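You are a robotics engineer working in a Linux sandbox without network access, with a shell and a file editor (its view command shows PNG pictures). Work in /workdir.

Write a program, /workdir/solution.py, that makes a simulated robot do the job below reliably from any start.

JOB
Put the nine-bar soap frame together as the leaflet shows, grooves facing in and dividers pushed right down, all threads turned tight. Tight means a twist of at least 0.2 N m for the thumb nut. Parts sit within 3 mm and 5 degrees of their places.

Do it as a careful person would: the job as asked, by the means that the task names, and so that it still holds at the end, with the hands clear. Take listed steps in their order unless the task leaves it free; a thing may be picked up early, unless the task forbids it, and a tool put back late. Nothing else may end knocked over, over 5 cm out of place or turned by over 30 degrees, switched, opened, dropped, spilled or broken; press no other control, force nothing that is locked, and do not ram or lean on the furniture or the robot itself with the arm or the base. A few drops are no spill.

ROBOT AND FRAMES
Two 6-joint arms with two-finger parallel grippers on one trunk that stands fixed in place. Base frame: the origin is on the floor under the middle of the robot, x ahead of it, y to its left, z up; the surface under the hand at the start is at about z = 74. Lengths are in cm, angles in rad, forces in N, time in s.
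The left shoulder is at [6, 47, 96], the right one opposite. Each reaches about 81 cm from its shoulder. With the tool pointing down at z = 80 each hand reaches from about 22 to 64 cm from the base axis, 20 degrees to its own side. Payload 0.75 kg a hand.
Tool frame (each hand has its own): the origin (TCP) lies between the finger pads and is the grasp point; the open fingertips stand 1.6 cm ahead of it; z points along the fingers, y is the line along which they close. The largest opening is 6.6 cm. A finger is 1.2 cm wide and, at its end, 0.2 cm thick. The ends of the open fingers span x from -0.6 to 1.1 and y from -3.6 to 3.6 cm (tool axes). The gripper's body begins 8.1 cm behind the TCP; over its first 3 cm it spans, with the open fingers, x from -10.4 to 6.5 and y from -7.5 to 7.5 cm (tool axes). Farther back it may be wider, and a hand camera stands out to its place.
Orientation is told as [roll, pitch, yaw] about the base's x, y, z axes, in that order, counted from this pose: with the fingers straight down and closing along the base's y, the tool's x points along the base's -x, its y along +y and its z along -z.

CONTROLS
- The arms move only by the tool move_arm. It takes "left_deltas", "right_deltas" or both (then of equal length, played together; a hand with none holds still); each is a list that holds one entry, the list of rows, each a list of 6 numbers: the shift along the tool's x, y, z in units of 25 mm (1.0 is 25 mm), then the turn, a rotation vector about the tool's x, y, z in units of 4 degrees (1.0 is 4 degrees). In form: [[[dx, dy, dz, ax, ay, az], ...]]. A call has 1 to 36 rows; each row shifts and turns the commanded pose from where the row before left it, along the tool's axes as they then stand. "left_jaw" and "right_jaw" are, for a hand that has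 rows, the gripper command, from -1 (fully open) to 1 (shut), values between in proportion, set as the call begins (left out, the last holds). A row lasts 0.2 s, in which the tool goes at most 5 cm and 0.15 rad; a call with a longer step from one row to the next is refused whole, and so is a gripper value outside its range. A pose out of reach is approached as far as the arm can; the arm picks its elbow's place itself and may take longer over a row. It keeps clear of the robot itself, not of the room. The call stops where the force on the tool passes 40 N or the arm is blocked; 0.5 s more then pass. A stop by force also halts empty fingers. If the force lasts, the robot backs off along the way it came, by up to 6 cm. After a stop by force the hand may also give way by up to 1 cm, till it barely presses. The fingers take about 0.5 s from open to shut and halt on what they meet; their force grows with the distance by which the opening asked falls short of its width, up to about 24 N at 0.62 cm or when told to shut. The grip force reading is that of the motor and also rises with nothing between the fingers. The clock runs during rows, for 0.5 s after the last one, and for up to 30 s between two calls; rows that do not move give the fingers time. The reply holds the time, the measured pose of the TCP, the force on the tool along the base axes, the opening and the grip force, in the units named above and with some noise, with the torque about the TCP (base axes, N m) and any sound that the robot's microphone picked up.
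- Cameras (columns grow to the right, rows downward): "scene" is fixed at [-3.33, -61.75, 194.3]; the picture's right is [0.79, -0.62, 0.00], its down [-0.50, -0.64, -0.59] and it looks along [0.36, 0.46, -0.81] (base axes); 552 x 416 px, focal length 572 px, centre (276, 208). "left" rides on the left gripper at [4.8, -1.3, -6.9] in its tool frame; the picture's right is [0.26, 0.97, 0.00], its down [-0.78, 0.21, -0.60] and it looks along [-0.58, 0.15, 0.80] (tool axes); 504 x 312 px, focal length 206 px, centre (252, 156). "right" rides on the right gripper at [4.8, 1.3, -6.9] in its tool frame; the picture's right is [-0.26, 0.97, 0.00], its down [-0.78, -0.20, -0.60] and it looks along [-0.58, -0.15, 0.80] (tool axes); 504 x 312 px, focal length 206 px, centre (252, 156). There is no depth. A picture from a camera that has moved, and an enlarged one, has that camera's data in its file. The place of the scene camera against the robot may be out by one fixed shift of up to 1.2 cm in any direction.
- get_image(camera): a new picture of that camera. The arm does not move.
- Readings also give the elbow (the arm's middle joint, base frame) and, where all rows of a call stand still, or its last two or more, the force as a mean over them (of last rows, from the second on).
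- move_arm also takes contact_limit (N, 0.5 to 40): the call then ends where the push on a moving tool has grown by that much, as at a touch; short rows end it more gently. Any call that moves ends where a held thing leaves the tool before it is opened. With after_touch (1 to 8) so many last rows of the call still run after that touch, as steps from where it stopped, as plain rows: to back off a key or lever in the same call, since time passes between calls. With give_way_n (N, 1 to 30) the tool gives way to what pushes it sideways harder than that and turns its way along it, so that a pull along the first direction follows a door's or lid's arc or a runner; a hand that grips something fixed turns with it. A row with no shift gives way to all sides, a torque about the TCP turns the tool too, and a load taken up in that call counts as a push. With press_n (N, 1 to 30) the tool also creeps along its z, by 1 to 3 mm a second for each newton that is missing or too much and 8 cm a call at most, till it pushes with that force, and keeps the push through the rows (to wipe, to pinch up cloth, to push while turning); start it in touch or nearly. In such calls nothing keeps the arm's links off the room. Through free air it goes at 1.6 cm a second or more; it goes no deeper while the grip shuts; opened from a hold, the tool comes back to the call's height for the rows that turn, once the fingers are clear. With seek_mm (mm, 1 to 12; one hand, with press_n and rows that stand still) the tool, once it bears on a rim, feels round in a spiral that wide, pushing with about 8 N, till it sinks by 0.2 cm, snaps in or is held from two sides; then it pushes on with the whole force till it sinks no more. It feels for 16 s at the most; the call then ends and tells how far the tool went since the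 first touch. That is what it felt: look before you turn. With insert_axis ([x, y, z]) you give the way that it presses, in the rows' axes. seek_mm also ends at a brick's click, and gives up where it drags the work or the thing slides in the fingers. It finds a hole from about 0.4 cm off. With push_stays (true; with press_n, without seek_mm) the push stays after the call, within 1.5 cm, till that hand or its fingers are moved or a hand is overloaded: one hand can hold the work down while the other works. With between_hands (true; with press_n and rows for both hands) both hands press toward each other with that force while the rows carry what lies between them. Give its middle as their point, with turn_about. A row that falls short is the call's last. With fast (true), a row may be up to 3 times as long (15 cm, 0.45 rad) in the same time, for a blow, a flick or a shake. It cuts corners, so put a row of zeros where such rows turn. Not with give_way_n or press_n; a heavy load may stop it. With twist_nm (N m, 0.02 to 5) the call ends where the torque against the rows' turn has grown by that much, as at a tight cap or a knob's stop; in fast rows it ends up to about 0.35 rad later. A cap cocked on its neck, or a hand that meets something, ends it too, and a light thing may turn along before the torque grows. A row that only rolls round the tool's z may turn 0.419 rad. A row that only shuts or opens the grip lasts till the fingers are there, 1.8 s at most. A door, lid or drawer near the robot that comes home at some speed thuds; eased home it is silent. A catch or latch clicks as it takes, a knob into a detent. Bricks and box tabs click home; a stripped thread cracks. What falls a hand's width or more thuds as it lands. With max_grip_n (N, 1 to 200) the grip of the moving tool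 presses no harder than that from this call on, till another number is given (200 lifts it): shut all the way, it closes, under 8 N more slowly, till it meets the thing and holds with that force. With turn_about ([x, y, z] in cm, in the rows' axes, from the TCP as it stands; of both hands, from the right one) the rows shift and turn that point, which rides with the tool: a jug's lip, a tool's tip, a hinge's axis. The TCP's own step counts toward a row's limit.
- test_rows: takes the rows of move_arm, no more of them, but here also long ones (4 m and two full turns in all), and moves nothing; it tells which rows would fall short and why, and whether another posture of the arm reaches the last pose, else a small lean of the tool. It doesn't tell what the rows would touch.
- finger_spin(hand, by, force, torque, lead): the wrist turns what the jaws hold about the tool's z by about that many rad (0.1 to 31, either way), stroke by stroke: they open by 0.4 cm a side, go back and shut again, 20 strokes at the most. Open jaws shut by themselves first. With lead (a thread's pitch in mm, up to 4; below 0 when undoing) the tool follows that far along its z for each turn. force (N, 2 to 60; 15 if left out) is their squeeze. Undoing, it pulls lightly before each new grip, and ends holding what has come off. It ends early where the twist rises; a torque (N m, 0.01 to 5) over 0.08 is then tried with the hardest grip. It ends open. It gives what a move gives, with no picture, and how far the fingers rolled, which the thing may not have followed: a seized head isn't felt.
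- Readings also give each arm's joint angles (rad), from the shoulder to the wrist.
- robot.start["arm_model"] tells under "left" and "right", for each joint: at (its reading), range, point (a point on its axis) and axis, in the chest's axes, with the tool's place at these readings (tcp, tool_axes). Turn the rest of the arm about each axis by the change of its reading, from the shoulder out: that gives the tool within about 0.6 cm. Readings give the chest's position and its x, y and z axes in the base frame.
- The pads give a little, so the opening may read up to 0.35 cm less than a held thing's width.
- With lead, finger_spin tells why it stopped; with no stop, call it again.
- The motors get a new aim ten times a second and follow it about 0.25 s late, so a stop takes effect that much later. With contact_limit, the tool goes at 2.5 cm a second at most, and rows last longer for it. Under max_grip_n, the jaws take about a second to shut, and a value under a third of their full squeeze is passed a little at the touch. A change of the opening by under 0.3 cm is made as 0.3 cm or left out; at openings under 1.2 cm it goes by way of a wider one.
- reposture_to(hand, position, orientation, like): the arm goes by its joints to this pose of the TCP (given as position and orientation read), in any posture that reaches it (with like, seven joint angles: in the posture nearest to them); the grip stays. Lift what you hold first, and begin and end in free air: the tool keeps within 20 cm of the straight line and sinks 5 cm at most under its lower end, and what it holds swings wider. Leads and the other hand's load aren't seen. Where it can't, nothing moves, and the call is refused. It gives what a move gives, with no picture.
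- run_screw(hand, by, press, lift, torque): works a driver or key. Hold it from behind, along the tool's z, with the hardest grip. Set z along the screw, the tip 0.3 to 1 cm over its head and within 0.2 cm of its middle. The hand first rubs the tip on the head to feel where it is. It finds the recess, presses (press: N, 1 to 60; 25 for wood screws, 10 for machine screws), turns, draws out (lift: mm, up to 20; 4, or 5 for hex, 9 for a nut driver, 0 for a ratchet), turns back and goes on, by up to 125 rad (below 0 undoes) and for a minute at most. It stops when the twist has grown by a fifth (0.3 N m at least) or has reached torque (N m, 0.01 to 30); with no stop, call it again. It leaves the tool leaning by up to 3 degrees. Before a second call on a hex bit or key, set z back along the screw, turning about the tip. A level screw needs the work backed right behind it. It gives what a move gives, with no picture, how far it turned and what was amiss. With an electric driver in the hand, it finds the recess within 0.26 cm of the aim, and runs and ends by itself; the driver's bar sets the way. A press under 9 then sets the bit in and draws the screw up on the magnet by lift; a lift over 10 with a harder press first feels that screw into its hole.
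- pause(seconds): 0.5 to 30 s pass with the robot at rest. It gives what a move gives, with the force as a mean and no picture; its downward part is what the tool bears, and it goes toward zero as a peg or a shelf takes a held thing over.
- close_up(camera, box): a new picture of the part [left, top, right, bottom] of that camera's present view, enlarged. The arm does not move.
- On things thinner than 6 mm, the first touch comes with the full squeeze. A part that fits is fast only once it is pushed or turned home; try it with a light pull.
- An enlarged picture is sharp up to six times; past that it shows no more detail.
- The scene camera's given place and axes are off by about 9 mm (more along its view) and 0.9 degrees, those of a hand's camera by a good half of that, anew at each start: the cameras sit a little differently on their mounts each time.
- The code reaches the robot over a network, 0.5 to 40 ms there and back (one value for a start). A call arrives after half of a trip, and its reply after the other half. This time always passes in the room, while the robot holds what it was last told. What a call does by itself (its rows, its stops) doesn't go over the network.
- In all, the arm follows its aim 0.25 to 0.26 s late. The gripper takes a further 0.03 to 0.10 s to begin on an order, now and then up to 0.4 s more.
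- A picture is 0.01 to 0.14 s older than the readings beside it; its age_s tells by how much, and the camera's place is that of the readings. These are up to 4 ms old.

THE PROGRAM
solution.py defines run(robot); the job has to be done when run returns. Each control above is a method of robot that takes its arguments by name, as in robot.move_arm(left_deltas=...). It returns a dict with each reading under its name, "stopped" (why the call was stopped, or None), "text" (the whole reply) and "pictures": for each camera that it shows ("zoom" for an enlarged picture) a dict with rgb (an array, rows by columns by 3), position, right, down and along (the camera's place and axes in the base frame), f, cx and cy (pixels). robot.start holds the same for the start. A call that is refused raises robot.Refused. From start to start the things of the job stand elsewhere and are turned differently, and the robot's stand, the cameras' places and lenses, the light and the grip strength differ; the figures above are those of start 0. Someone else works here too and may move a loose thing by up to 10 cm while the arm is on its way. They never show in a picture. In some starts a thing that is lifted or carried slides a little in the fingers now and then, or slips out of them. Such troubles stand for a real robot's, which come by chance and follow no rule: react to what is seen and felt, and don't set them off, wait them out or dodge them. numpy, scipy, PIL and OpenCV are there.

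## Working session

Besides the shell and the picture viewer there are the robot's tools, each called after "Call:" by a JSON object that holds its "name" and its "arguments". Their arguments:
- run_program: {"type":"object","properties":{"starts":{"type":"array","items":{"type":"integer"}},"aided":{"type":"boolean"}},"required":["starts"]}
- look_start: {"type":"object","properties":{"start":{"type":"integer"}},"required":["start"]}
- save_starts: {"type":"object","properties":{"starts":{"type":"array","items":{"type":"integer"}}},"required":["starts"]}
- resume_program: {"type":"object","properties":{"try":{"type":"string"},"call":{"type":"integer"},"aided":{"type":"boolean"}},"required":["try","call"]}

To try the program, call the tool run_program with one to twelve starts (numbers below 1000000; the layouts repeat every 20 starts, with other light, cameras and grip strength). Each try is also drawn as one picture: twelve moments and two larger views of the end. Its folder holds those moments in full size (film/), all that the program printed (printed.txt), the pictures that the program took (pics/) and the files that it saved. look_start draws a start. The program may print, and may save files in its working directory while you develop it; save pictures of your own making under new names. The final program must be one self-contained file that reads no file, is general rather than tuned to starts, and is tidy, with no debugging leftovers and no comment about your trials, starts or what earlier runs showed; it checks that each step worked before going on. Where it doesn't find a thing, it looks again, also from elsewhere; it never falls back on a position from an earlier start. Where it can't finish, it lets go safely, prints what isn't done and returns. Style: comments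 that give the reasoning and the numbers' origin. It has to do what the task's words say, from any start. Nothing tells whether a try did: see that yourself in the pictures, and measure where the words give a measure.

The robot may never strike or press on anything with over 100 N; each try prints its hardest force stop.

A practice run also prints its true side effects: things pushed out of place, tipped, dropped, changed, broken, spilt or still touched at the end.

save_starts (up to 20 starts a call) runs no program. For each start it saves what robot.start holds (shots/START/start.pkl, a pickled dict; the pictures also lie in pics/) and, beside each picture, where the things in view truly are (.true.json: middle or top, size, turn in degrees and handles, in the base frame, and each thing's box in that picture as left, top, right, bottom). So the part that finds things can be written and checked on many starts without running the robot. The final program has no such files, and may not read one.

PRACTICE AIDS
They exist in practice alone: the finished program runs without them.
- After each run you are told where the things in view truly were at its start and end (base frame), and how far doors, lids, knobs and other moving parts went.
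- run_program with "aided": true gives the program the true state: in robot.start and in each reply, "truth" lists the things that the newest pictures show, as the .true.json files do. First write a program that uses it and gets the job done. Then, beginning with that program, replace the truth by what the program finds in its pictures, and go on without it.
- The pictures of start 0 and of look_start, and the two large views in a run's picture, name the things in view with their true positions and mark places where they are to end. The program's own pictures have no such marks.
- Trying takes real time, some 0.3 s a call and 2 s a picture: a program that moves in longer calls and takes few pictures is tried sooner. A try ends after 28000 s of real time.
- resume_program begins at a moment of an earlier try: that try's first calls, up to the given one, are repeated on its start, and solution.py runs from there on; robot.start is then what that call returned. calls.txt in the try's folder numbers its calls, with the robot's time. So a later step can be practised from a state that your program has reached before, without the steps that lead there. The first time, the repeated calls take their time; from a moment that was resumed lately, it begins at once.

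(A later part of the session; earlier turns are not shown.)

```bash
cd /workdir && cat src/h_hands.py
```

```text
# ---------------------------------------------------------------------------------------------
# Handling: choosing grips, taking parts, passing them on, setting them down
# ---------------------------------------------------------------------------------------------

NUDGED = doubt((0.12, 0.12, 0.02), (0.2, 0.1, 0.5))     # a thing at rest may have been brushed against
SHOVED = doubt((0.8, 0.8, 0.05), (1.0, 0.3, 4.0))
LEVEL = np.array([1, 1, 0, 0, 0, 1])
IN_HAND = doubt((0.04, 0.02, 0.04), (1.5, 1.0, 0.5))    # about the fingertips; a plate rocks between them
SLID = doubt((0.5, 0.05, 0.5), (4.0, 8.0, 2.0))
DOUBTFUL = 0.62     # with less support than this, a wider search is worth trying

Plan = collections.namedtuple('Plan', 'cost part arm grip start goal', defaults=[None] * 5)
NO_PLAN = Plan(np.inf)


def cost_of(option):
    return option[0]


def fingertips(arm):
    return arm.hand.T @ pose((TIP_X, 0, TIP))


def level_frame(body):
    return flat(*body.middle, yaw_of(body.T))


def strain(arm, T):
    """How badly a hand pose suits the arm: 0 well within reach, infinite out of it."""
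    q = arm.joints_for(T)
    return np.inf if arm.margin(q) < 0.06 else (max(0.95 - q[2], 0) / 0.2) ** 2 + 0.03 * q[5] ** 2


class Hands(Finder):
    def holder(self, part):
        return next((arm for arm in self.arms if arm.held is part), None)

    def slack_of(self, body):
        """How little and how much a body may have moved unnoticed, and in which frame that is told."""
        if self.holder(body):
            return IN_HAND, SLID, fingertips(self.holder(body))
        return (0.3 * NUDGED * LEVEL, SHOVED * LEVEL, body.T) if body is self.base else (NUDGED, SHOVED, level_frame(body))

    def judge(self, views, body, first=1.0):
        """Whether pictures show a body, which may have moved a little or, failing that, more; None if out of view.

        The base is checked in the same way each time, since all the work is aimed by it.
        """
        base, before = self.base, self.belief.saved()

        def attempt(slacks):
            self.belief.restore(before)
            for thing, slack in slacks.items():
                self.belief.loosen(thing, slack, frame=self.slack_of(thing)[2])
            return self.fit(views, list(slacks)), slacks, self.belief.saved()

        def worth(seen):
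            return sum(own.share + own.weakest for own in seen.values())

        seen, slacks, state = attempt({thing: first * self.slack_of(thing)[0] for thing in (base, body)})
        for thing in list(slacks):
            if thing in seen and min(seen[thing][:2]) < DOUBTFUL and (thing is body or seen[thing].count > 60):
                wider = attempt(slacks | {thing: self.slack_of(thing)[1]})
                if wider[0].keys() == seen.keys() and worth(wider[0]) > worth(seen) + 0.15:
                    self.note('wider', thing, np.array(seen[thing]), np.array(wider[0][thing]))
                    seen, slacks, state = wider
        self.belief.restore(state if body not in seen or seen[body].share >= FITTING else before)
        self.note('judged', {thing: np.array(own) for thing, own in seen.items()})
        if body is not base and base in seen and seen[base].count > 150 and seen[base].share < 0.4:
            raise Lost(base)
        return seen[body].share >= FITTING if body in seen else None

    def shown(self, camera, points):
        """Those of the points that are in a camera's view and not behind an arm."""
        lens = self.lenses[camera]
        pixels = lens.project(points)
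        depth = apply(inverse(camera.T), points)[:, 2]
        arms = [body for arm in self.arms for body in (arm.fingers if arm.camera is camera else arm.bodies)]
        return points[lens.inside(pixels) & (depth > 2.0) & (lens.cast(pixels, arms)[0] > depth - 0.3)]

    def pictures_of(self, body):
        """A close picture of a body and what lies round and under it, from every camera that sees it."""
        own, views = body.shape.points, []
        points = apply(body.T, np.vstack([own, own + np.sign(own - body.shape.middle) * (1.5, 1.0, 0) - 3.0 * Z]))
        for camera in self.cameras:
            shown = self.shown(camera, points)
            views += filter(None, [self.picture(camera, shown)] if len(shown) > 0.05 * len(points) else [])
        for view in views:
            view.stance = self.stance()
        return views

    def measure(self, body, first=1.0):
        """Finds where a body is against what is near it. Gives whether it was seen."""
        return self.judge(self.pictures_of(body), body, first)

    def find_in_hand(self, arm):
        """Tries every way in which a part can have turned or slid between the fingertips, against all cameras."""
        part, pivot = arm.held, Body('carrier', pose((TIP_X, 0, TIP)), arm.hand)
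        around = pivot.at + (part.shape.size[0] / 2 + 2) * np.r_[np.eye(3), -np.eye(3)]
        views = [self.picture(camera) for camera in (arm.camera, self.other(arm).camera)] + [self.picture(self.scene_camera, around)]
        part.hand_to(pivot)
        steps, trials = grid((2.0, 0.4), 0, (1.6, 0.4), 0, (7.5 * DEG, 1.5 * DEG), 0), []
        for angle in np.arange(-60, 61, 15) * DEG:
            pivot.local = pose((TIP_X, 0, TIP), turn(Y * angle))
            merits = self.merits([view for view in views if view], [part], pivot, steps, 0.25)
            trials.append((merits.max(), pivot.local @ step_pose(steps[merits.argmax()])))
        self.note('in hand', np.array([trial[0] for trial in trials]))
        merit, found = max(trials, key=lambda trial: trial[0])
        pivot.local = found if merit > 0.3 else pose((TIP_X, 0, TIP))
        part.hand_to(arm.hand)
        self.belief.reset(part, 0.5 * SLID, fingertips(arm))

    def measure_held(self, arm, first=1.0):
        part = arm.held
        self.check_hold(arm)
        if not self.measure(part, first):
            self.find_in_hand(arm)
            if not self.measure(part, 0.0):
                raise Lost(part)
        arm.grip = arm.grip.as_measured(inverse(part.local))

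    def room(self, arm, part, T, grip):
        """How much room the hand has when it comes to this grip on a part that is at T, or leaves it."""
        others = [body for body in self.obstacles if body is not part and body not in self.other(arm).bodies]
        return min(arm.gap_at(arm.joints_for(T @ U), others, grip.opening, loaded=False) for U in (grip.T, grip.backed(2.5)))

    def grips_at(self, arm, part, T):
        """The cost of each of a part's grips that the arm can reach, and lift, with the part at T."""
        costs = {}
        for grip in [arm.grip] if arm.held is part else GRIPS[part.kind]:
            U = T @ grip.T
            cost = strain(arm, U) if U[2, 2] < -0.5 else np.inf
            if cost < np.inf:
                cost += 0.3 * strain(arm, shifted(U, 5 * Z))
            if cost < np.inf:
                costs[grip] = cost
        return costs

    def cheapest(self, starts, goals, arms):
        """The best plan to bring one of some (part, pose) starts to one of the goals, with one grip."""
        plans, sample_part = [], starts[0][0]
        for arm in [arm for arm in arms if self.holder(sample_part) in (None, arm)]:
            ends = [(U, self.grips_at(arm, sample_part, U)) for goal in goals for U in alike(sample_part.kind, goal)]
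            for part, T in starts if any(costs for _, costs in ends) else ():
                for grip, cost in ({arm.grip: 0.0} if arm.held is part else self.grips_at(arm, part, T)).items():
                    plans += [Plan(grip.cost + cost + costs[grip], part, arm, grip, T, U) for U, costs in ends if grip in costs]
        rooms = {}

        def room(plan, T):
            if (plan.arm, plan.grip, id(T)) not in rooms:
                rooms[plan.arm, plan.grip, id(T)] = self.room(plan.arm, plan.part, T, plan.grip)
            return rooms[plan.arm, plan.grip, id(T)]

        # Where nothing else will do, a fingertip may come to rest on what lies next to the part.
        for least, extra in ((0.1, 0.0), (-0.15, 5.0)):
            for plan in sorted(plans, key=cost_of):
                if (plan.arm.held is plan.part or room(plan, plan.start) > least) and room(plan, plan.goal) > 0.1:
                    return plan._replace(cost=plan.cost + extra)
        return NO_PLAN

    def meeting(self, part, goals):
        """A plan to lift a lying part and one to take it over in the air, with a grip that suits one of the goals."""
        options = []
        for giver in [arm for arm in self.arms if self.holder(part) in (None, arm)]:
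            taker = self.other(giver)
            lifts = {giver.grip: 0.0} if giver.held is part else self.grips_at(giver, part, part.T)
            lifts = list(itertools.islice((grip for grip in sorted(lifts, key=lambda grip: grip.cost + lifts[grip])
                                           if giver.held is part or self.room(giver, part, part.T, grip) > -0.1), 16))
            onward = {}
            for U in [U for goal in goals for U in alike(part.kind, goal)] if lifts else ():
                for grip, cost in self.grips_at(taker, part, U).items():
                    onward[grip] = min(cost + grip.cost, onward.get(grip, np.inf))
            for T in MEETINGS[part.kind] if onward else ():
                gives = [(grip.cost + strain(giver, T @ grip.T), grip) for grip in lifts if (T @ grip.T)[2, 2] < -0.3]
                takes = self.grips_at(taker, part, T) if min(gives, key=cost_of, default=NO_PLAN)[0] < np.inf else {}
                options += [(first + takes[grip] + onward[grip], giver, lift, grip, T)
                            for first, lift in gives if first < np.inf for grip in takes if grip in onward]
        apart = {}
        for cost, giver, lift, grip, T in sorted(options, key=cost_of):
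            taker, stages = self.other(giver), ((0.0, grip.opening), (3.0, WIDEST))
            if (lift, grip) not in apart:
                apart[lift, grip] = all(gap(lift.bodies(0.0, lift.opening), grip.bodies(*stage)) > 0.8 for stage in stages)
            with posed([(giver, giver.joints_for(T @ lift.T), lift.opening)] if apart[lift, grip] else []):
                if apart[lift, grip] and all(taker.gap_at(taker.joints_for(T @ grip.backed(by)), giver.bodies, opening) > 0.7
                                             for by, opening in stages):
                    return Plan(cost, part, giver, lift, part.T, T), grip
        return NO_PLAN, None

    def faces_right_way(self, part, view):
        """Whether a wall's grooves are on the side where its model has them; if not, the model is turned round."""
        T, scores = part.T, []
        for U in (T @ HALF_TURN, T):
            part.put(U)
            hits, count = self.tally([view], [part])
            scores.append(hits[0] - 0.5 * count[0])
        self.note('grooves', scores)
        if scores[0] > scores[1] + 3:
            part.put(T @ HALF_TURN)
            self.belief.reset(part, NUDGED)
        return scores[0] <= scores[1] + 3

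    def reach_for(self, arm, part, grip):
        """Brings the open fingers round a part, looking at it twice on the way."""
        planned = self.room(arm, part, part.T, grip)
        self.travel(arm, arm.within_reach(part.T @ grip.backed(6.5)), {arm: WIDEST})
        for height in (3.2, 3.0):
            if not self.judge([self.picture(arm.camera)], part) and not self.measure(part):
                raise Lost(part)
            if self.room(arm, part, part.T, grip) < min(planned, 0.15) - 0.1 or arm.margin(arm.joints_for(part.T @ grip.T)) < 0.02:
                raise Trouble(f'the {part.kind} lies otherwise than it seemed from afar')
            if height > 3.0 and part.kind in ('side', 'end') and not self.holder(part):
                if not self.faces_right_way(part, self.picture(arm.camera)):
                    raise Trouble(f'the {part.kind} has its grooves on the other side')
            self.line(arm, part.T @ grip.backed(height), widths={arm: WIDEST if height > 3.0 else grip.opening})
        self.settle(arm, part.T @ grip.backed(3.0), 0.2)
        self.line(arm, part.T @ grip.T, 1.0)
        self.settle(arm, part.T @ grip.T)
        if grip.width > 10 * part.shape.size[1]:
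            # A divider that lies flat is only 3 mm high: the fingertips have to rest on the table.
            self.line(arm, part.T @ grip.backed(-0.5), 0.5)

    def shut_on(self, arm, part, grip):
        self.jaws(arm, 0.0)
        self.note('shut', part.kind, arm.width, show(inverse(part.T @ grip.T) @ arm.hand.T))
        if not -0.35 < arm.width - grip.width < 0.3 or arm.width < 0.1:
            raise Trouble(f'the fingers shut to {arm.width:.1f} cm on the {part.kind}, which is {grip.width:.1f} cm thick')

    def take_hold(self, arm, part, grip):
        """From now on the part rides with the hand. The fingers have centred it and turned it square to them."""
        miss = step_between(part.T @ grip.T @ pose((TIP_X, 0, TIP)), fingertips(arm)) * (1, 0, 1, 0, 1, 0)
        part.parent, arm.held, arm.grip, arm.hold = arm.hand, part, grip, arm.width
        part.local = inverse(grip.T @ pose((TIP_X, 0, TIP)) @ step_pose(miss) @ pose((-TIP_X, 0, -TIP)))
        self.belief.reset(part, doubt((0.1, 0.04, 0.1), (2.0, 1.5, 1.0)), fingertips(arm))

    def pick(self, plan):
        arm, part = plan.arm, plan.part
        if arm.held is not part:
            self.reach_for(arm, part, plan.grip)
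            self.shut_on(arm, part, plan.grip)
            height = 6.0 if part.parent is self.base else 3.5
            self.take_hold(arm, part, plan.grip)
            self.line(arm, arm.within_reach(shifted(arm.hand.T, height * Z)), 1.0)
        self.check_hold(arm)

    def has_slipped(self, arm):
        """Fingers that have lost their part shut further. A nut that turns from its corners to its flats takes 0.2 cm."""
        return arm.held and arm.width < max(arm.hold - 0.5, 0.08)

    def check_hold(self, arm):
        if self.has_slipped(arm):
            raise Lost(arm.held)

    def back_off(self, arm, opening, way=Z):
        """Opens the fingers a little, draws the hand clear and opens them fully."""
        self.jaws(arm, opening)
        self.line(arm, arm.within_reach(shifted(arm.hand.T, 3.0 * way)), 1.0)
        self.line(arm, arm.within_reach(shifted(arm.hand.T, 4.0 * way)), widths={arm: WIDEST})

    def let_go(self, arm, parent):
        part, arm.held = arm.held, None
        part.hand_to(parent)
        self.back_off(arm, arm.grip.opening)

    def hand_over(self, plan, goals):
        """Carries the held part to the meeting place, sees how it hangs by then, and has the other hand take it."""
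        giver, taker, part = plan.arm, self.other(plan.arm), plan.part
        self.travel(giver, plan.goal @ inverse(part.local))
        self.stand_by(taker, part.corners, [giver.hand.T])
        self.measure_held(giver)
        plan, grip = self.meeting(part, goals)
        if plan is NO_PLAN:
            raise Trouble(f'the {part.kind} hangs so that the other hand cannot take it')
        self.note('handover', giver.name, round(plan.cost, 1), show(plan.grip.T), show(grip.T), show(plan.goal))
        self.travel(giver, plan.goal @ inverse(part.local))
        self.reach_for(taker, part, grip)
        self.check_hold(giver)
        self.shut_on(taker, part, grip)
        away = -part.T[:3, :3] @ giver.grip.toward
        self.take_hold(taker, part, grip)
        giver.held = None
        self.back_off(giver, giver.grip.opening, away)
        self.park(giver)
        self.check_hold(taker)

    def stand_by(self, arm, points, working):
        """Places an arm's camera where it sees these points past the other arm, which is to work at the given poses."""
        other, target = self.other(arm), points.mean(0)
        ghosts = []
        for T in [*working, other.within_reach(shifted(working[-1], 7.0 * Z))]:
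            with posed([(other, other.joints_for(T), WIDEST)]):
                ghosts += [Body(body.kind, body.T) for body in other.bodies]
        lens = copy.copy(self.lenses[arm.camera])

        def worth(T):
            lens.camera = Body('camera', T @ arm.camera.local)
            depth = apply(inverse(lens.camera.T), points)[:, 2]
            pixels = lens.project(points)
            own = [Body(finger.kind, T @ finger.local) for finger in arm.fingers]
            shown = lens.cast(pixels, ghosts[:len(other.bodies)] + own)[0] > depth
            return np.mean(shown & lens.inside(pixels)) - depth.mean() / 100

        straight = np.arctan2(*(target - arm.mount.at)[1::-1])
        options = [(worth(arm.hand.T) + 0.12, None)] if arm.gap_at(arm.q, ghosts, table=False) > 2.0 else []
        for off, (distance, dip) in itertools.product((0, 0.5, -0.5, 1.0, -1.0), ((22, 42), (30, 40), (40, 38))):
            T = self.vantage(arm, target, distance, [sight(straight + off, dip * DEG)], ghosts)
            if T is not None:
                options.append((worth(T), T))
        for score, T in sorted(options, key=lambda option: -option[0]):
            path = T is not None and self.clear_way(arm, T, CLEARANCES[:1])
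            self.note('stand by', arm.name, round(score, 2), T is None or bool(path))
            if path:
                self.follow({arm: path}, {arm: WIDEST})
            if path or T is None:
                return
        self.park(arm)

    def carried_to(self, arm, T):
        """The hand's pose that brings the held part's foot to T. How a plate rocks between the fingers is left alone."""
        local = arm.held.local
        closing = local[1, :3] * np.sign(local[1, 1])
        rocked = np.arctan2(closing[2], closing[1]) * (arm.held.kind in PLATES and abs(closing[1]) > 0.9)
        return T @ inverse(local @ pose(rotation=turn(X * rocked)))

    def put_down(self, arm, T, parent):
        """Stands the held part on a level spot."""
        part = arm.held
        self.travel(arm, arm.within_reach(self.carried_to(arm, shifted(T, 3.0 * Z))))
        self.stand_by(self.other(arm), apply(T, part.shape.corners), [arm.hand.T, self.carried_to(arm, T)])
        self.measure_held(arm)
        self.line(arm, self.carried_to(arm, shifted(T, 0.8 * Z)), 1.0)
        self.settle(arm, self.carried_to(arm, shifted(T, 0.8 * Z)), 0.15)
        self.line(arm, self.carried_to(arm, shifted(T, -0.25 * Z)), 0.5)
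        self.check_hold(arm)
        self.let_go(arm, parent)
        part.put(T)
        self.belief.reset(part, doubt((0.25, 0.25, 0.03), (0.5, 0.3, 2.0)), level_frame(part))
        if not self.measure(part):
            raise Lost(part)
        self.note('put down', part.kind, part.middle, truth_near(self, part))
```

```bash
cd /workdir && sed -n 1,260p src/i_job.py
```

```text
# ---------------------------------------------------------------------------------------------
# The job
# ---------------------------------------------------------------------------------------------

ORDER = ('side', 'end', 'long divider', 'cross divider', 'bar', 'nut')
OVERHANGS = (1.5, 4.0)      # how far the base may stand over the table's edge; its middle stays 6 cm inside
# Survey of each side: aimed at (x, y) on the table from this azimuth, dip and distance.
SURVEY = ((42, 42, 0.0, 70, 36), (46, 25, -0.5, 62, 36), (42, 0, -0.9, 55, 38), (40, 30, -2.2, 70, 34))
MOST_TRIES = 18      # clearing the base's way takes up to 8 steps; a step that fails counts twice
RELAY_COST = 4.0    # setting a part down and taking it anew counts as much as a lean of 30 degrees
EASY_REACH = 57.0   # level distance from a shoulder at which the hand can still point straight down
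MOST_TURN = 26 * DEG    # the base is left facing about the way it did
PITCH = 0.1         # the studs' thread, from how far a nut sinks in a turn
MOST_TURNING = 55.0     # a nut that is dropped on runs down in about 40 rad
# The twist to be read at the wrist: the 0.2 N m asked for, plus the wrist's friction and noise and a margin.
# The fingers slip, and the frame starts to turn on the table, at about 0.6 N m.
TIGHT = 0.4


class Job(Hands):
    def __init__(self, robot):
        super().__init__(robot)
        self.seated = {kind: [None] * len(SEATS[kind]) for kind in ORDER}
        self.tight, self.surveys, self.first_yaw = [], 0, None

    def loose(self, *kinds):
        return [part for part in self.all_of(*kinds) if part not in self.seated[part.kind]]

    def view_from(self, arm, target, azimuth, dip, distance):
        T = self.vantage(arm, target, distance, [sight(azimuth + off, dip * DEG) for off in (0, 0.3, -0.3, 0.6, -0.6)])
        if T is None:
            return []
        self.travel(arm, T, {arm: WIDEST})
        return [self.picture(arm.camera)]

    def survey(self):
        """Looks the table over for whatever is missing, each time from other sides."""
        turned, self.surveys = 0.7 * self.surveys, self.surveys + 1
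        views = [self.picture(arm.camera) for arm in self.arms]
        for k, (x, y, azimuth, dip, distance) in enumerate(SURVEY):
            for arm in self.arms:
                views += self.view_from(arm, np.array([x, arm.side * y, TABLE_Z]), arm.side * (azimuth - turned), dip, distance)
            if k in (0, len(SURVEY) - 1):
                views.insert(0, self.picture(self.scene_camera))
        self.take_stock(views)
        self.note('found', self.missing())
        if self.missing(*FIXTURES):
            raise Trouble(f'the {self.missing(*FIXTURES)[0]} is nowhere to be seen')
        if self.front is None:
            self.find_front(views)
            self.first_yaw, self.backdrop = yaw_of(self.base.T), [Body('floor', flat(self.front, 0, TABLE_Z))]
            # The leaflet stands behind the racks. Nothing has to be done there, so the arms simply keep out.
            racks = self.all_of('long rack', 'short rack')
            self.keep_off = [Body('leaflet', flat(self.front + 41.0, np.mean([rack.at[1] for rack in racks]), TABLE_Z))]

    def review(self, views, near):
        """Checks the things round a spot against new pictures, and finds those anew that are no longer as they were."""
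        def misfits(bodies, least):
            hits, count = self.tally(views, bodies)
            return count.sum() > least and hits.sum() < 0.5 * count.sum()

        self.fit_all(views)
        for fixture in self.all_of(*FIXTURES):
            if norm(fixture.at - near) < 30 and misfits(self.with_load(fixture), 150):
                self.refind(views, fixture)
        for part in self.loose(*ORDER):
            if not self.holder(part) and gap([part], [Body('nut', pose(near))], enough=15.0) < 15 and misfits([part], 40):
                self.note('gone', part)
                self.drop(part)
        self.take_stock(views)

    def relocate(self, lost):
        """Looks for a thing that isn't where it was, from close by and from several sides."""
        near, views = lost.middle * (1, 1, 0) + (TABLE_Z + 1) * Z, []
        if lost.kind in ORDER and lost in self.loose(*ORDER):
            self.drop(lost)
        arms = sorted(self.arms, key=lambda arm: (arm.held is not None, norm(arm.mount.at - near)))
        for arm, offs, distance in ((arms[0], (0.0, 1.2, -1.2), 29), (arms[1], (0.0,), 38), (arms[0], (2.4, -2.4), 33)):
            straight = np.arctan2(*(near - arm.mount.at)[1::-1])
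            for off in offs if not arm.held else ():
                views += self.view_from(arm, near, straight + off, 65 if arm is arms[0] else 45, distance)
            self.park(arm)
            views += filter(None, [self.picture(self.scene_camera, near + 22 * np.array([X, Y, -X, -Y]))])
            self.review(views, near)
            self.note('relocated', lost, self.missing())
            if not self.missing(lost.kind):
                return

    def way_of_base(self, T):
        """Stand-ins for the base along its straight way to a pose."""
        start = self.base.T
        turning = wrap(yaw_of(T) - yaw_of(start))
        return [Body('base', flat(*(start[:3, 3] + share * (T[:3, 3] - start[:3, 3])), yaw_of(start) + share * turning))
                for share in np.linspace(0, 1, int(norm(T[:3, 3] - start[:3, 3]) / 1.5) + 2)[1:]]

    def remoteness(self, T):
        """How awkward it would be to reach all seats with the base at a pose, on the scale of a grip's cost.

        Beyond EASY_REACH the hand has to lean, and can only do so along the part that it holds.
        A divider can't be set down on the way, so it falls to the arm on its rack's side.
        """
        total = 0.0
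        for kind, seats in SEATS.items():
            racks = [rack for rack in self.all_of(*SLOTS) if kind == SLOTS[rack.kind][0][0]]
            arms = [min(self.arms, key=lambda arm: norm(arm.mount.at - rack.at)) for rack in racks] or self.arms
            for seat in seats:
                along, across = np.abs([apply(inverse(T @ seat), arm.mount.at)[:2] for arm in arms]).T
                if kind == 'nut':
                    along, across = np.hypot(along, across), 0 * across
                short = along - np.sqrt(np.maximum(EASY_REACH ** 2 - across ** 2, 0)) + 3 * np.maximum(across - EASY_REACH, 0)
                total += (max(short.min(), 0) / (4.0 if kind == 'nut' else 5.7)) ** 2
        return total

    def place_for_base(self):
        """The best place at the table's front to which the base can slide, and the loose parts in its way."""
        base, square = self.base, yaw_of(self.base.T) - wrap(yaw_of(self.base.T), np.pi / 2)
        fixed = self.all_of(*SLOTS)
        room = min(gap([base], fixed) - 0.2, 0.9)
        places = []
        for y, off, overhang in itertools.product(base.at[1] + np.arange(-10, 11), np.arange(-25, 26, 5) * DEG, OVERHANGS):
            T = flat(0, y, TABLE_Z, square + off)
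            T = shifted(T, (self.front - overhang - apply(T, base.shape.corners)[:, 0].min()) * X)
            if abs(wrap(square + off - self.first_yaw)) < MOST_TURN:
                places.append((self.remoteness(T) + 4 * abs(off) + 0.1 * abs(y) + 0.8 * (overhang - OVERHANGS[0]), T))
        best = self.remoteness(base.T) - 2.0, None, []
        for cost, T in sorted(places, key=cost_of):
            if cost < best[0] and gap([Body('base', T)], fixed) > room and gap(self.way_of_base(T), fixed) > room:
                in_way = [part for part in self.loose(*ORDER) if gap(self.way_of_base(T), [part], enough=1.5) < 1.2]
                cost += sum(0.5 if part.kind == 'nut' else 1.5 for part in in_way)
                best = min(best, (cost, T, in_way), key=cost_of)
        return best[1:]

    def free_spots(self, part, keep_clear):
        """Level places where a part can wait: in its rack, or on the strip of table before the racks."""
        spots, racks = [], self.all_of('long rack', 'short rack')
        for rack in racks:
            spots += [rack.T @ flat(0, y, RACK_BOARD) @ HALF_TURN for kind, y in SLOTS[rack.kind] if kind == part.kind]
            if part.kind == 'bar' and rack.kind == 'long rack':
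                spots += [rack.T @ flat(0, y, 1.6) for y in (-10.2, -6.2)]
            if part.kind == 'nut':
                spots += [rack.T @ flat(x, -9.0, RACK_BOARD) for x in np.arange(-7.0, 8.0, 3.5)]
            if part.kind in ('bar', 'nut'):
                spots += [flat(self.front + 3.5, rack.at[1] + y, TABLE_Z, np.pi / 2) for y in np.arange(-12.0, 13.0, 3.0)
                          if part.kind == 'nut' or abs(y) < 4]
        others = [body for body in self.things if body is not part and body not in racks] + keep_clear
        return [T for T in spots if gap([Body(part.kind, T)], others) > (2.0 if part.kind == 'nut' else 1.5) and (
            part.kind in PLATES or gap([Body(part.kind, shifted(T, 0.15 * Z))], racks) > (0.1 if T[2, 3] > TABLE_Z else 1.0))]

    def stow(self, part, keep_clear):
        """Takes a loose part out of the way."""
        spots = sorted(self.free_spots(part, keep_clear), key=lambda T: norm(T[:3, 3] - part.at))
        # A nut that the left arm can reach is best left on its side, as most nuts lie on the right.
        plan = self.cheapest([(part, part.T)], [T for T in spots if T[1, 3] > self.base.at[1]][:4], self.arms)
        if plan.cost > 4.0:
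            plan = self.cheapest([(part, part.T)], spots[:6], self.arms)
        if plan is NO_PLAN:
            return self.turn_upright([part], spots)
        self.pick(plan)
        self.put_down(plan.arm, plan.goal, None)

    def turn_upright(self, parts, goals):
        """Passes a part that no single grip can bring to a goal from one hand to the other."""
        plan = min((self.meeting(part, goals)[0] for part in parts), key=cost_of)
        if plan is NO_PLAN:
            raise Trouble(f'no hand can bring a {parts[0].kind} from where it lies to where it has to go')
        self.pick(plan)
        self.hand_over(plan, goals)

    def grips_to_pull(self, goal):
        """A grip on a corner post for each hand, good both where the base is and at the goal; None if there is none."""
        base, options = self.base, []
        for arm in self.arms:
            there = self.grips_at(arm, base, goal)
            own = [(grip.cost + cost + there[grip] + 0.1 * ((base.T @ grip.T)[:3, 3] @ (1, -arm.side, 0)), grip)
                   for grip, cost in self.grips_at(arm, base, base.T).items() if grip in there]
            options.append([(cost, grip) for cost, grip in sorted(own, key=cost_of)[:24]
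                            if all(self.room(arm, base, T, grip) > 0.1 for T in (base.T, goal))])
        for pair in sorted(itertools.product(*options), key=lambda pair: pair[0][0] + pair[1][0]):
            if gap(*(grip.bodies(0.0, WIDEST) for _, grip in pair)) > 1.5:
                return {arm: grip for arm, (_, grip) in zip(self.arms, pair)}
        return None

    def pull_base(self, last_goal):
        """Both hands take a corner post each and slide the base to the goal, or as far toward it as one grip allows."""
        base, (left, right) = self.base, self.arms
        for goal in [stage.T for stage in reversed(self.way_of_base(last_goal))]:
            grips = self.grips_to_pull(goal)
            if grips:
                break
        else:
            raise Trouble('the hands cannot both reach the posts of the base')
        for arm, grip in grips.items():
            T = base.T @ grip.backed(6.0)
            if arm is left:
                self.travel(arm, T, {arm: WIDEST})
            else:
                path = self.clear_way(arm, T) or self.park(arm) and self.clear_way(arm, T)
                if not path:
                    raise Trouble('the right arm has no clear way to the base')
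                self.follow({arm: path}, {arm: WIDEST})
            if not self.judge([self.picture(arm.camera)], base) and not self.measure(base):
                raise Lost(base)
        for arm, grip in grips.items():
            self.line(arm, base.T @ grip.backed(3.0), widths={arm: grip.opening + 0.4})
            self.settle(arm, base.T @ grip.backed(3.0), 0.2)
        self.follow({arm: arm.path_to(base.T @ grip.T, 1.0) for arm, grip in grips.items()})
        for arm, grip in grips.items():
            self.settle(arm, base.T @ grip.T)
            self.shut_on(arm, base, grip)
        holds = {arm: inverse(base.T) @ arm.hand.T for arm in self.arms}
        ends = np.array([hold[:3, 3] for hold in holds.values()])
        # The arms give some 2 cm under the pull, so their aims go on beyond the goal by what is still missing.
        aimed, missing = np.r_[base.at[:2], yaw_of(base.T)], np.ones(3)
        for _ in range(5):
            missing = np.r_[(goal[:3, 3] - base.at)[:2], wrap(yaw_of(goal) - yaw_of(base.T))]
            self.note('pull', missing, [arm.width for arm in self.arms])
            if norm(missing * (1, 1, 15)) < 0.6:
                break
            way = [flat(x, y, TABLE_Z, yaw) for x, y, yaw in aimed + np.outer(eased(int(norm(missing * (1, 1, 15))) + 4), missing)]
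            stopped = self.play({arm: [arm.joints_for(T @ holds[arm]) for T in way] for arm in self.arms}, rest=2)
            aimed = aimed + missing
            a, b = left.hand.at - right.hand.at, ends[0] - ends[1]
            T = flat(0, 0, TABLE_Z, np.arctan2(a[1], a[0]) - np.arctan2(b[1], b[0]))
            base.put(shifted(T, ((left.hand.at + right.hand.at) / 2 - apply(T, ends.mean(0))) * (1, 1, 0)))
            if stopped or norm(aimed[:2] - base.at[:2]) > 7.0:
                break
        self.play({arm: list(np.linspace(arm.aim, arm.q, 4)) for arm in self.arms})
        self.play({arm: [] for arm in self.arms}, {arm: grip.opening + 0.4 for arm, grip in grips.items()}, rest=3)
        self.follow({arm: arm.path_to(shifted(arm.hand.T, 6.0 * Z), 1.0) for arm in self.arms})
        self.play({arm: [] for arm in self.arms}, {arm: WIDEST for arm in self.arms}, rest=2)
        self.belief.reset(base, doubt((0.5, 0.5, 0.01), (0.02, 0.02, 2.0)))
        if not self.measure(base):
            raise Lost(base)
        self.note('base at', base.at, yaw_of(base.T) / DEG)

    def off_seat(self, part, seat):
        """How far each end of a part's foot is from its place, in the seat's axes."""
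        ends = np.array([X, -X]) * (part.shape.size[0] / 2 if part.kind != 'nut' else 0)
        return apply(inverse(self.base.T @ seat) @ part.T, ends) - ends

    def insert(self, arm, seat):
        """Lines the held part up over its seat by sight, lowers it into its guides and pushes it down."""
        part, base = arm.held, self.base
        entry = ENTRY[part.kind]

        def over(height):
            return self.carried_to(arm, base.T @ pose(height * Z) @ seat)

        self.travel(arm, arm.within_reach(over(entry + 3.0)))
        guides = apply(base.T @ pose(entry * Z) @ seat, part.shape.corners)
        self.stand_by(self.other(arm), guides, [over(entry + 0.7), over(entry + 3.0), over(0)])
        for _ in range(4):
            self.belief.loosen(base, NUDGED * (1, 1, 0, 0, 0, 0.5))
            for _ in range(4):
                before = self.off_seat(part, seat)
                self.measure_held(arm)
                miss = self.off_seat(part, seat)
                self.note('over', part.kind, miss.ravel())
```

```bash
cd /workdir && sed -n 261,520p src/i_job.py; cat devhook.py
```

```text
                if arm.margin(arm.joints_for(over(0))) < 0 or self.room(arm, part, base.T @ seat, arm.grip) < -0.2:
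                    raise Trouble(f'the {part.kind} has turned in the fingers so that it cannot be put in')
                if np.abs(miss - before)[:, :2].max() < 0.15 and np.abs(miss - (entry + 0.7) * Z).max() < 0.5:
                    break
                self.line(arm, over(entry + 0.7), 1.0)
            # The joints stick and slip by a millimetre, so the part only sinks while the readings have it in line.
            for _ in range(14):
                height, in_line = miss[:, 2].min(), np.abs(miss[:, :2]).max() < 0.09
                if miss[:, 2].max() < entry - 0.45:
                    break
                self.follow({arm: [arm.joints_for(over(height - 0.5 if in_line or height < entry + 0.15 else entry + 0.4))]})
                miss = self.off_seat(part, seat)
                self.note('servo', miss.ravel())
            self.measure_held(arm, 2.5)
            miss = self.off_seat(part, seat)
            self.note('entered', miss.ravel())
            if miss[:, 2].max() < entry - 0.3 and np.abs(miss[:, :2]).max() < 0.25:
                break
            self.line(arm, shifted(arm.hand.T, (entry + 1.5 - miss[:, 2].min()) * Z), 1.0)
        else:
            raise Trouble(f'the {part.kind} does not go into its guides')
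        if part.kind == 'nut':
            self.line(arm, over(0.5), 0.5)
        else:
            self.line(arm, over(-0.4), 0.7)
            # The arm is a spring of some 4 N per cm: aiming 1.5 cm deeper is a firm, safe push.
            self.play({arm: [arm.joints_for(over(-depth)) for depth in (1.0, 2.0, 2.0, 2.0, 1.0, 0.0)]})
            self.note('down', self.off_seat(part, seat).ravel())

    def book(self, part):
        """Notes a part as fitted if it sits in a free seat. A nut stands 0.6 cm high till it is turned down."""
        for k, seat in enumerate(SEATS[part.kind]):
            own = min((seat, seat @ HALF_TURN), key=lambda T: np.abs(self.off_seat(part, T)).max())
            miss = self.off_seat(part, own)
            if (self.seated[part.kind][k] is None and part.T[2, 2] > 0.98 and np.abs(miss[:, :2]).max() < 0.3
                    and np.abs(miss[:, 2]).max() < (1.0 if part.kind == 'nut' else 0.3)):
                self.note('seated', part.kind, miss.ravel(), truth_near(self, part))
                self.seated[part.kind][k] = part
                part.hand_to(self.base)
                if part.kind != 'nut':
                    # Its guides hold it to within a millimetre, which makes it a landmark for the next parts.
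                    part.local = seat
                    self.belief.reset(part, doubt((0.06, 0.04, 0.02), (0.7, 0.1, 0.2)))
                return True
        return False

    def fit_next(self, kind):
        """Brings one more part of a kind to a free seat, or at least a step nearer to it."""
        base = self.base
        parts = [part for part in self.loose(kind) if self.holder(part)] or self.loose(kind)
        starts = [(part, part.T) for part in parts]
        free = [k for k, part in enumerate(self.seated[kind]) if part is None]
        goals, relays = [base.T @ SEATS[kind][k] for k in free], [base.T @ T for T in RELAYS.get(kind, ())]
        relays = [T for T in relays if gap([Body(kind, shifted(T, 0.3 * Z))], self.loose(kind)) > 0.5]
        plan = direct = self.cheapest(starts, goals, self.arms)
        for arm, T in itertools.product(self.arms, relays):
            first = self.cheapest(starts, [T], [arm]) if plan.cost > RELAY_COST + 1.0 else NO_PLAN
            if first.cost + RELAY_COST < plan.cost:
                onward = min((self.cheapest([(Body(kind), first.goal)], goals, [next_arm]) for next_arm in self.arms), key=cost_of)
                plan = min(plan, first._replace(cost=first.cost + RELAY_COST + onward.cost), key=cost_of)
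        if plan.cost == np.inf:
            return self.stow(parts[0], []) if self.holder(parts[0]) else self.turn_upright(parts, goals + relays)
        arm, part, seat = plan.arm, plan.part, inverse(base.T) @ plan.goal
        self.note('plan', kind, arm.name, round(plan.cost, 1), plan is direct, show(plan.grip.T))
        self.pick(plan)
        if plan is not direct:
            return self.put_down(arm, base.T @ seat, base)
        self.insert(arm, seat)
        self.let_go(arm, base)
        part.put(base.T @ seat @ pose(0.6 * Z * (kind == 'nut')))
        self.belief.reset(part, doubt((0.1, 0.1, 0.25), (1.5, 1.0, 0.4)))
        if not self.measure(part, 0.0):
            raise Lost(part)
        if not self.book(part):
            raise Trouble(f'the {kind} does not sit in its place: {self.off_seat(part, seat)}')

    def stroke_for(self, arm, nut):
        """The longest clockwise stroke that an arm can make with a nut on its stud: (worth, grip, first and last angle).

        Upright, the wrist gives nearly a full turn. At a far stud the hand has to lean, which leaves a part of one.
        """
        best = (0.0, None, None)
        for lean in np.array([0, 8, -8, 16, -16, 23, -23, 30, -30, 36, -36]) * DEG:
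            grip, run, last = Grip(0.65 * Z, -Z, Y, lean, 2.6, 0), [], None
            for angle in -np.arange(72) * 10 * DEG:
                U = flat(*nut.at, angle) @ grip.T
                q = arm.joints_for(U)
                run = (run if run and np.abs(q - last).max() < 0.6 else []) + [angle] if strain(arm, U) < 1.5 else []
                last = q
                if run and run[0] - run[-1] - 2 * abs(lean) > best[0]:
                    best = (run[0] - run[-1] - 2 * abs(lean), grip, (run[0], run[-1]))
        return best

    def tighten(self, nut, seat):
        """Runs a nut down its stud, stroke by stroke, till the wrist feels it tight."""
        base = self.base
        worth, grip, angles, arm = max(((*self.stroke_for(arm, nut), arm) for arm in self.arms), key=cost_of)
        if not worth:
            raise Trouble('no hand can turn the nut on this stud')
        first, last = angles
        height, turned, twist = np.clip(self.off_seat(nut, seat)[0, 2], 0, 0.65), 0.0, 0.0
        self.note('tighten', arm.name, show(grip.T), round(first - last, 2), height)

        def at(angle, lift=0.0):
            sunk = min(turned * PITCH / (2 * np.pi), height)
            return flat(*apply(base.T, seat[:3, 3] + (height - sunk + lift) * Z), angle) @ grip.T

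        def arc(start, end, pace, lift=0.0):
            return [arm.joints_for(at(angle, lift)) for angle in np.linspace(start, end, int(abs(end - start) / pace) + 2)[1:]]

        self.travel(arm, arm.within_reach(at(first, 4.0)), {arm: WIDEST})
        self.stand_by(self.other(arm), nut.corners, [at(angle) for angle in np.linspace(first, last, 9)])
        if not self.measure(nut):
            raise Lost(nut)
        self.line(arm, at(first), 1.0, {arm: grip.opening})
        while twist < TIGHT and turned < MOST_TURNING:
            self.settle(arm, at(first))
            self.shut_on(arm, nut, grip)
            angle = first
            while twist < TIGHT and angle > last + 0.05:
                # Once the nut bears, the twist grows by up to 0.5 N m per rad; so it is read after every short piece.
                free = (height - 0.18) * 2 * np.pi / PITCH - turned
                piece = min(max(free, 0.7) if twist < 0.15 else 0.2, angle - last)
                aims = arm.aims_along(arc(angle, angle - piece, 0.3 if first - last > 5.0 else 0.15, -0.1))[:-1]
                if self.play({arm: aims}, rest=0, fast=True) or arm.width < 2.0:
                    raise Trouble('the fingers came off the nut')
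                angle, turned, twist = angle - piece, turned + piece, -arm.torque @ arm.hand.T[:3, 2]
                if twist > 0.13: self.note('twist', round(turned, 1), round(twist, 2), arm.width, show(inverse(at(angle)) @ arm.hand.T))
            self.play({arm: [arm.q]}, {arm: grip.opening}, rest=2)
            if twist < TIGHT:
                self.follow({arm: arc(angle, first, 0.3)}, fast=True)
                self.belief.loosen(base, NUDGED * (0.5, 0.5, 0, 0, 0, 0.5))
                self.belief.loosen(nut, doubt((0.01, 0.01, 0.1), (0.1, 0.1, 15.0)))
                self.fit(list(filter(None, [self.picture(self.other(arm).camera, base.corners)])))
        self.back_off(arm, grip.opening)
        nut.local = seat @ pose(max(height - turned * PITCH / (2 * np.pi), 0) * Z)
        self.belief.reset(nut, doubt((0.03, 0.03, 0.25), (0.5, 0.5, 15.0)))
        self.belief.loosen(base, NUDGED * (2, 2, 0, 0, 0, 2))
        seen = self.measure(nut, 0.0)
        self.note('tight', round(turned, 1), round(twist, 2), self.off_seat(nut, seat)[0], truth_near(self, nut))
        if twist < TIGHT or not seen or self.off_seat(nut, seat)[0, 2] > 0.3:
            raise Trouble(f'after {turned:.0f} rad the nut is not tight on its bar')
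        self.tight.append(nut)

    def next_step(self):
        """Does the first thing that is still to be done; False when nothing is."""
        if self.front is None or self.surveys < 2 and self.missing() and not any(self.seated['side']):
            self.survey()
            return True
        if not any(self.seated['side']) and not any(part.parent is self.base or self.holder(part) for part in self.all_of('side')):
            goal, in_way = self.place_for_base()
            self.note('base goal', goal is not None and show(goal), in_way)
            in_way = [arm.held for arm in self.arms if arm.held] or in_way
            if in_way:
                self.stow(in_way[0], self.way_of_base(self.base.T if goal is None else goal))
                return True
            if goal is not None:
                self.pull_base(goal)
                return True
        for kind in ORDER:
            if None in self.seated[kind]:
                if self.loose(kind):
                    self.fit_next(kind)
                else:
                    self.survey()
                    if not self.loose(kind):
                        raise Trouble(f'a {kind} is nowhere to be seen')
                return True
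        for nut, seat in zip(self.seated['nut'], SEATS['nut']):
            if nut not in self.tight:
                self.tighten(nut, seat)
                return True
        return False

    def draw_clear(self):
        """Lifts the hands out of whatever they were at. Gives the parts that have slipped out of them."""
        self.call('pause', seconds=1.0)
        slipped = []
        for arm in self.arms:
            if self.has_slipped(arm):
                arm.held.hand_to(None)
                slipped, arm.held = slipped + [arm.held], None
        low = [arm for arm in self.arms if arm.hand.at[2] < TABLE_Z + 13]
        for arm in low:
            arm.aim = arm.q
            if not arm.held:
                self.jaws(arm, min(arm.width + 1.2, WIDEST))
        for arm in low:
            if arm.held:
                self.line(arm, arm.within_reach(shifted(arm.hand.T, 6.0 * Z)), 1.0)
            else:
                self.back_off(arm, arm.width)
        return slipped

    def recover(self, trouble):
        """After a step went wrong: draws the hands clear and looks for whatever went missing."""
        lost = self.draw_clear() + ([trouble.part] if isinstance(trouble, Lost) else [])
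        for part in dict.fromkeys(lost):
            if not self.holder(part):
                self.relocate(part)
        for part in self.loose(*ORDER):
            if not self.holder(part):
                self.book(part)

    def progress(self):
        return len(self.tight) + sum(part is not None for parts in self.seated.values() for part in parts)

    def work(self):
        """Works through the steps. Gives the last trouble if MOST_TRIES steps in a row have added nothing to the frame."""
        pending, last, tries, reached = None, None, 0, 0
        while tries < MOST_TRIES:
            try:
                if pending:
                    handled, pending = pending, None
                    self.recover(handled)
                if not self.next_step():
                    return None
                self.checkpoint()
            except Trouble as trouble:
                self.note('TROUBLE', trouble)
                pending, last, tries = trouble, trouble, tries + 1
            tries, reached = (tries + 1 if self.progress() <= reached else 0), max(reached, self.progress())
        return last or Trouble('the parts could not be brought nearer to their places')

    def withdraw(self):
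        """Puts down whatever is still in a hand, and draws both arms back."""
        for _ in range(3):
            with contextlib.suppress(Trouble):
                self.draw_clear()
                for arm in self.arms:
                    if arm.held:
                        self.stow(arm.held, [])
                    self.park(arm)
                if not any(arm.held for arm in self.arms):
                    return

    def undone(self):
        return [f'{parts.count(None)} {kind}(s) not in place' for kind, parts in self.seated.items() if None in parts] + [
            f'{STOCK["nut"] - len(self.tight)} nut(s) not tight'] * (len(self.tight) < STOCK['nut'])


def do_job(job):
    trouble = job.work()
    job.withdraw()
    print(f'Not done: {", ".join(job.undone())}. Last trouble: {trouble}.' if trouble else 'The frame is together and all nuts are tight.')


# ---- development only ----
import pickle, time, os, base64, zlib, traceback
T0=time.time();NCALL=[0]
np.set_printoptions(suppress=True,linewidth=200,precision=2)
def overlay(view,bodies,scene):
    im=cv2.resize(np.clip(view.rgb,0,255).astype(np.uint8),None,fx=2,fy=2,interpolation=cv2.INTER_CUBIC)
    m=Marks(view,bodies,scene,spacing=5) if bodies else None
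    if m and m.count:
        m.search(np.maximum(3,3*m.errors()))
        for p,a in zip(m.origin,m.hits()):
            cv2.circle(im,tuple(int(round(v*8)) for v in (p+.5)*2-.5),9,(0,255,0) if a else (255,0,255),-1,cv2.LINE_AA,3)
    return im
_call=Cell.call
TRUTH={}
def lean_reply(r): return {**{a:b for a,b in r.items() if a!='pictures'},'pictures':{n:{**p,'rgb':int(np.asarray(p['rgb']).sum())} for n,p in (r.get('pictures') or {}).items()}}
def record(control,k,r):
    if not OFFLINE:
        with open('replies.pkl','ab') as f: pickle.dump((NCALL[0],control,k,lean_reply(r)),f)
OFFLINE=False
def call(self,control,**k):
    NCALL[0]+=1;r=_call(self,control,**k);record(control,k,r);self.last={**getattr(self,'last',{}),**{a:b for a,b in r.items() if a!='pictures'}}
    if r.get('stopped'): say('stopped:',r['stopped'])
    for line in r.get('text','').split('\n'):
        if 'sound' in line.lower() or 'heard' in line.lower(): say('TEXT',line[:200])
    return r
Cell.call=call
LOGF=open('log.txt','w')
def say(*a): print(f'[{NCALL[0]} {time.time()-T0:.0f}s]',*a,file=LOGF,flush=True)
Cell.note=lambda self,*a:say(*a)
Cell.verbose=False
_fit=Cell.fit
def fit(self,views,subjects=()):
    r=_fit(self,views,subjects)
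    for view in in_turn(views):
        im=overlay(view,self.things,self.scene)
        cv2.putText(im,f'{getattr(view,"n",0)} {self.cameras[view.camera]} '+' '.join(f'{b.kind}:{v[0]:.2f}/{v[1]:.2f}/{v[2]}' for b,v in r.items()),(5,22),0,.75,(255,255,0),2)
        n=getattr(view,'n',NCALL[0]);cv2.imwrite(f'o{n:04d}.jpg',im[...,::-1],[1,80])
    return r
Cell.fit=fit
_picture=Cell.picture
def picture(self,*a):
    v=_picture(self,*a)
    if v: v.n=NCALL[0]
    return v
Cell.picture=picture
KIND={'frame base':'base','frame side':'side','frame end':'end','long divider':'long divider','cross divider':'cross divider','clamp bar':'bar','thumb nut':'nut'}
def truth_list(r):
    t=r.get('truth') or []
    return t['things'] if isinstance(t,dict) else t
def truth_near(c,part):
    ts=[t for t in truth_list(c.last) if KIND.get(t['name'])==part.kind]
    if not ts: return ''
    t=min(ts,key=lambda t:norm(part.middle-t['centre']));return f"TRUE {t['centre']} y{t['yaw']} t{t['tilt']}"
def show(T):
    s=step_between(np.eye(4),T);return f'{s[:3]} {s[3:]/DEG}'
Body.__repr__=lambda b:b.kind
def _flat(o,memo):
    if id(o) in memo: return ('ref',memo[id(o)])
    if isinstance(o,Shape): return ('shape',[k for k,v in SHAPES.items() if v is o][0])
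    if type(o).__name__ in('Body','Linkage','Arm','Belief','View','Job','Grip'):
        memo[id(o)]=len(memo);i=memo[id(o)]
        return ('obj',type(o).__name__,i,[(k,_flat(v,memo)) for k,v in o.__dict__.items() if k not in('robot','rgb','blurred','last')])
    if isinstance(o,(list,tuple)): return (type(o).__name__,[_flat(v,memo) for v in o])
    if isinstance(o,dict): return ('dict',[(_flat(k,memo),_flat(v,memo)) for k,v in o.items()])
    return ('raw',o)
def _build(t,memo):
    if t[0]=='ref': return memo[t[1]]
    if t[0]=='shape': return SHAPES[t[1]]
    if t[0]=='obj':
        o=memo[t[2]]=object.__new__(globals()[t[1]])
        for k,v in t[3]: o.__dict__[k]=_build(v,memo)
        return o
    if t[0] in('list','tuple'): return {'list':list,'tuple':tuple}[t[0]](_build(v,memo) for v in t[1])
    if t[0]=='dict': return {_build(k,memo):_build(v,memo) for k,v in t[1]}
    return t[1]
def checkpoint(self):
    open(f'ck{NCALL[0]:04d}.bin','wb').write(zlib.compress(pickle.dumps((NCALL[0],_flat(self,{})))));say('checkpoint t',self.last.get('t'))
Job.checkpoint=checkpoint
def load_job(data,robot):
    NCALL[0],t=pickle.loads(zlib.decompress(data));job=_build(t,{});job.robot=robot;return job
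RESUME=None
def run(robot):
    record('start',{},robot.start)
    try:
        if RESUME: job=load_job(base64.b64decode(RESUME),robot)
        else:
            job=Job(robot)
        (globals().get('experiment') or do_job)(job)
    except Exception:
        say(traceback.format_exc()[-900:])
    say('end');print(open('log.txt').read()[-150:])
```

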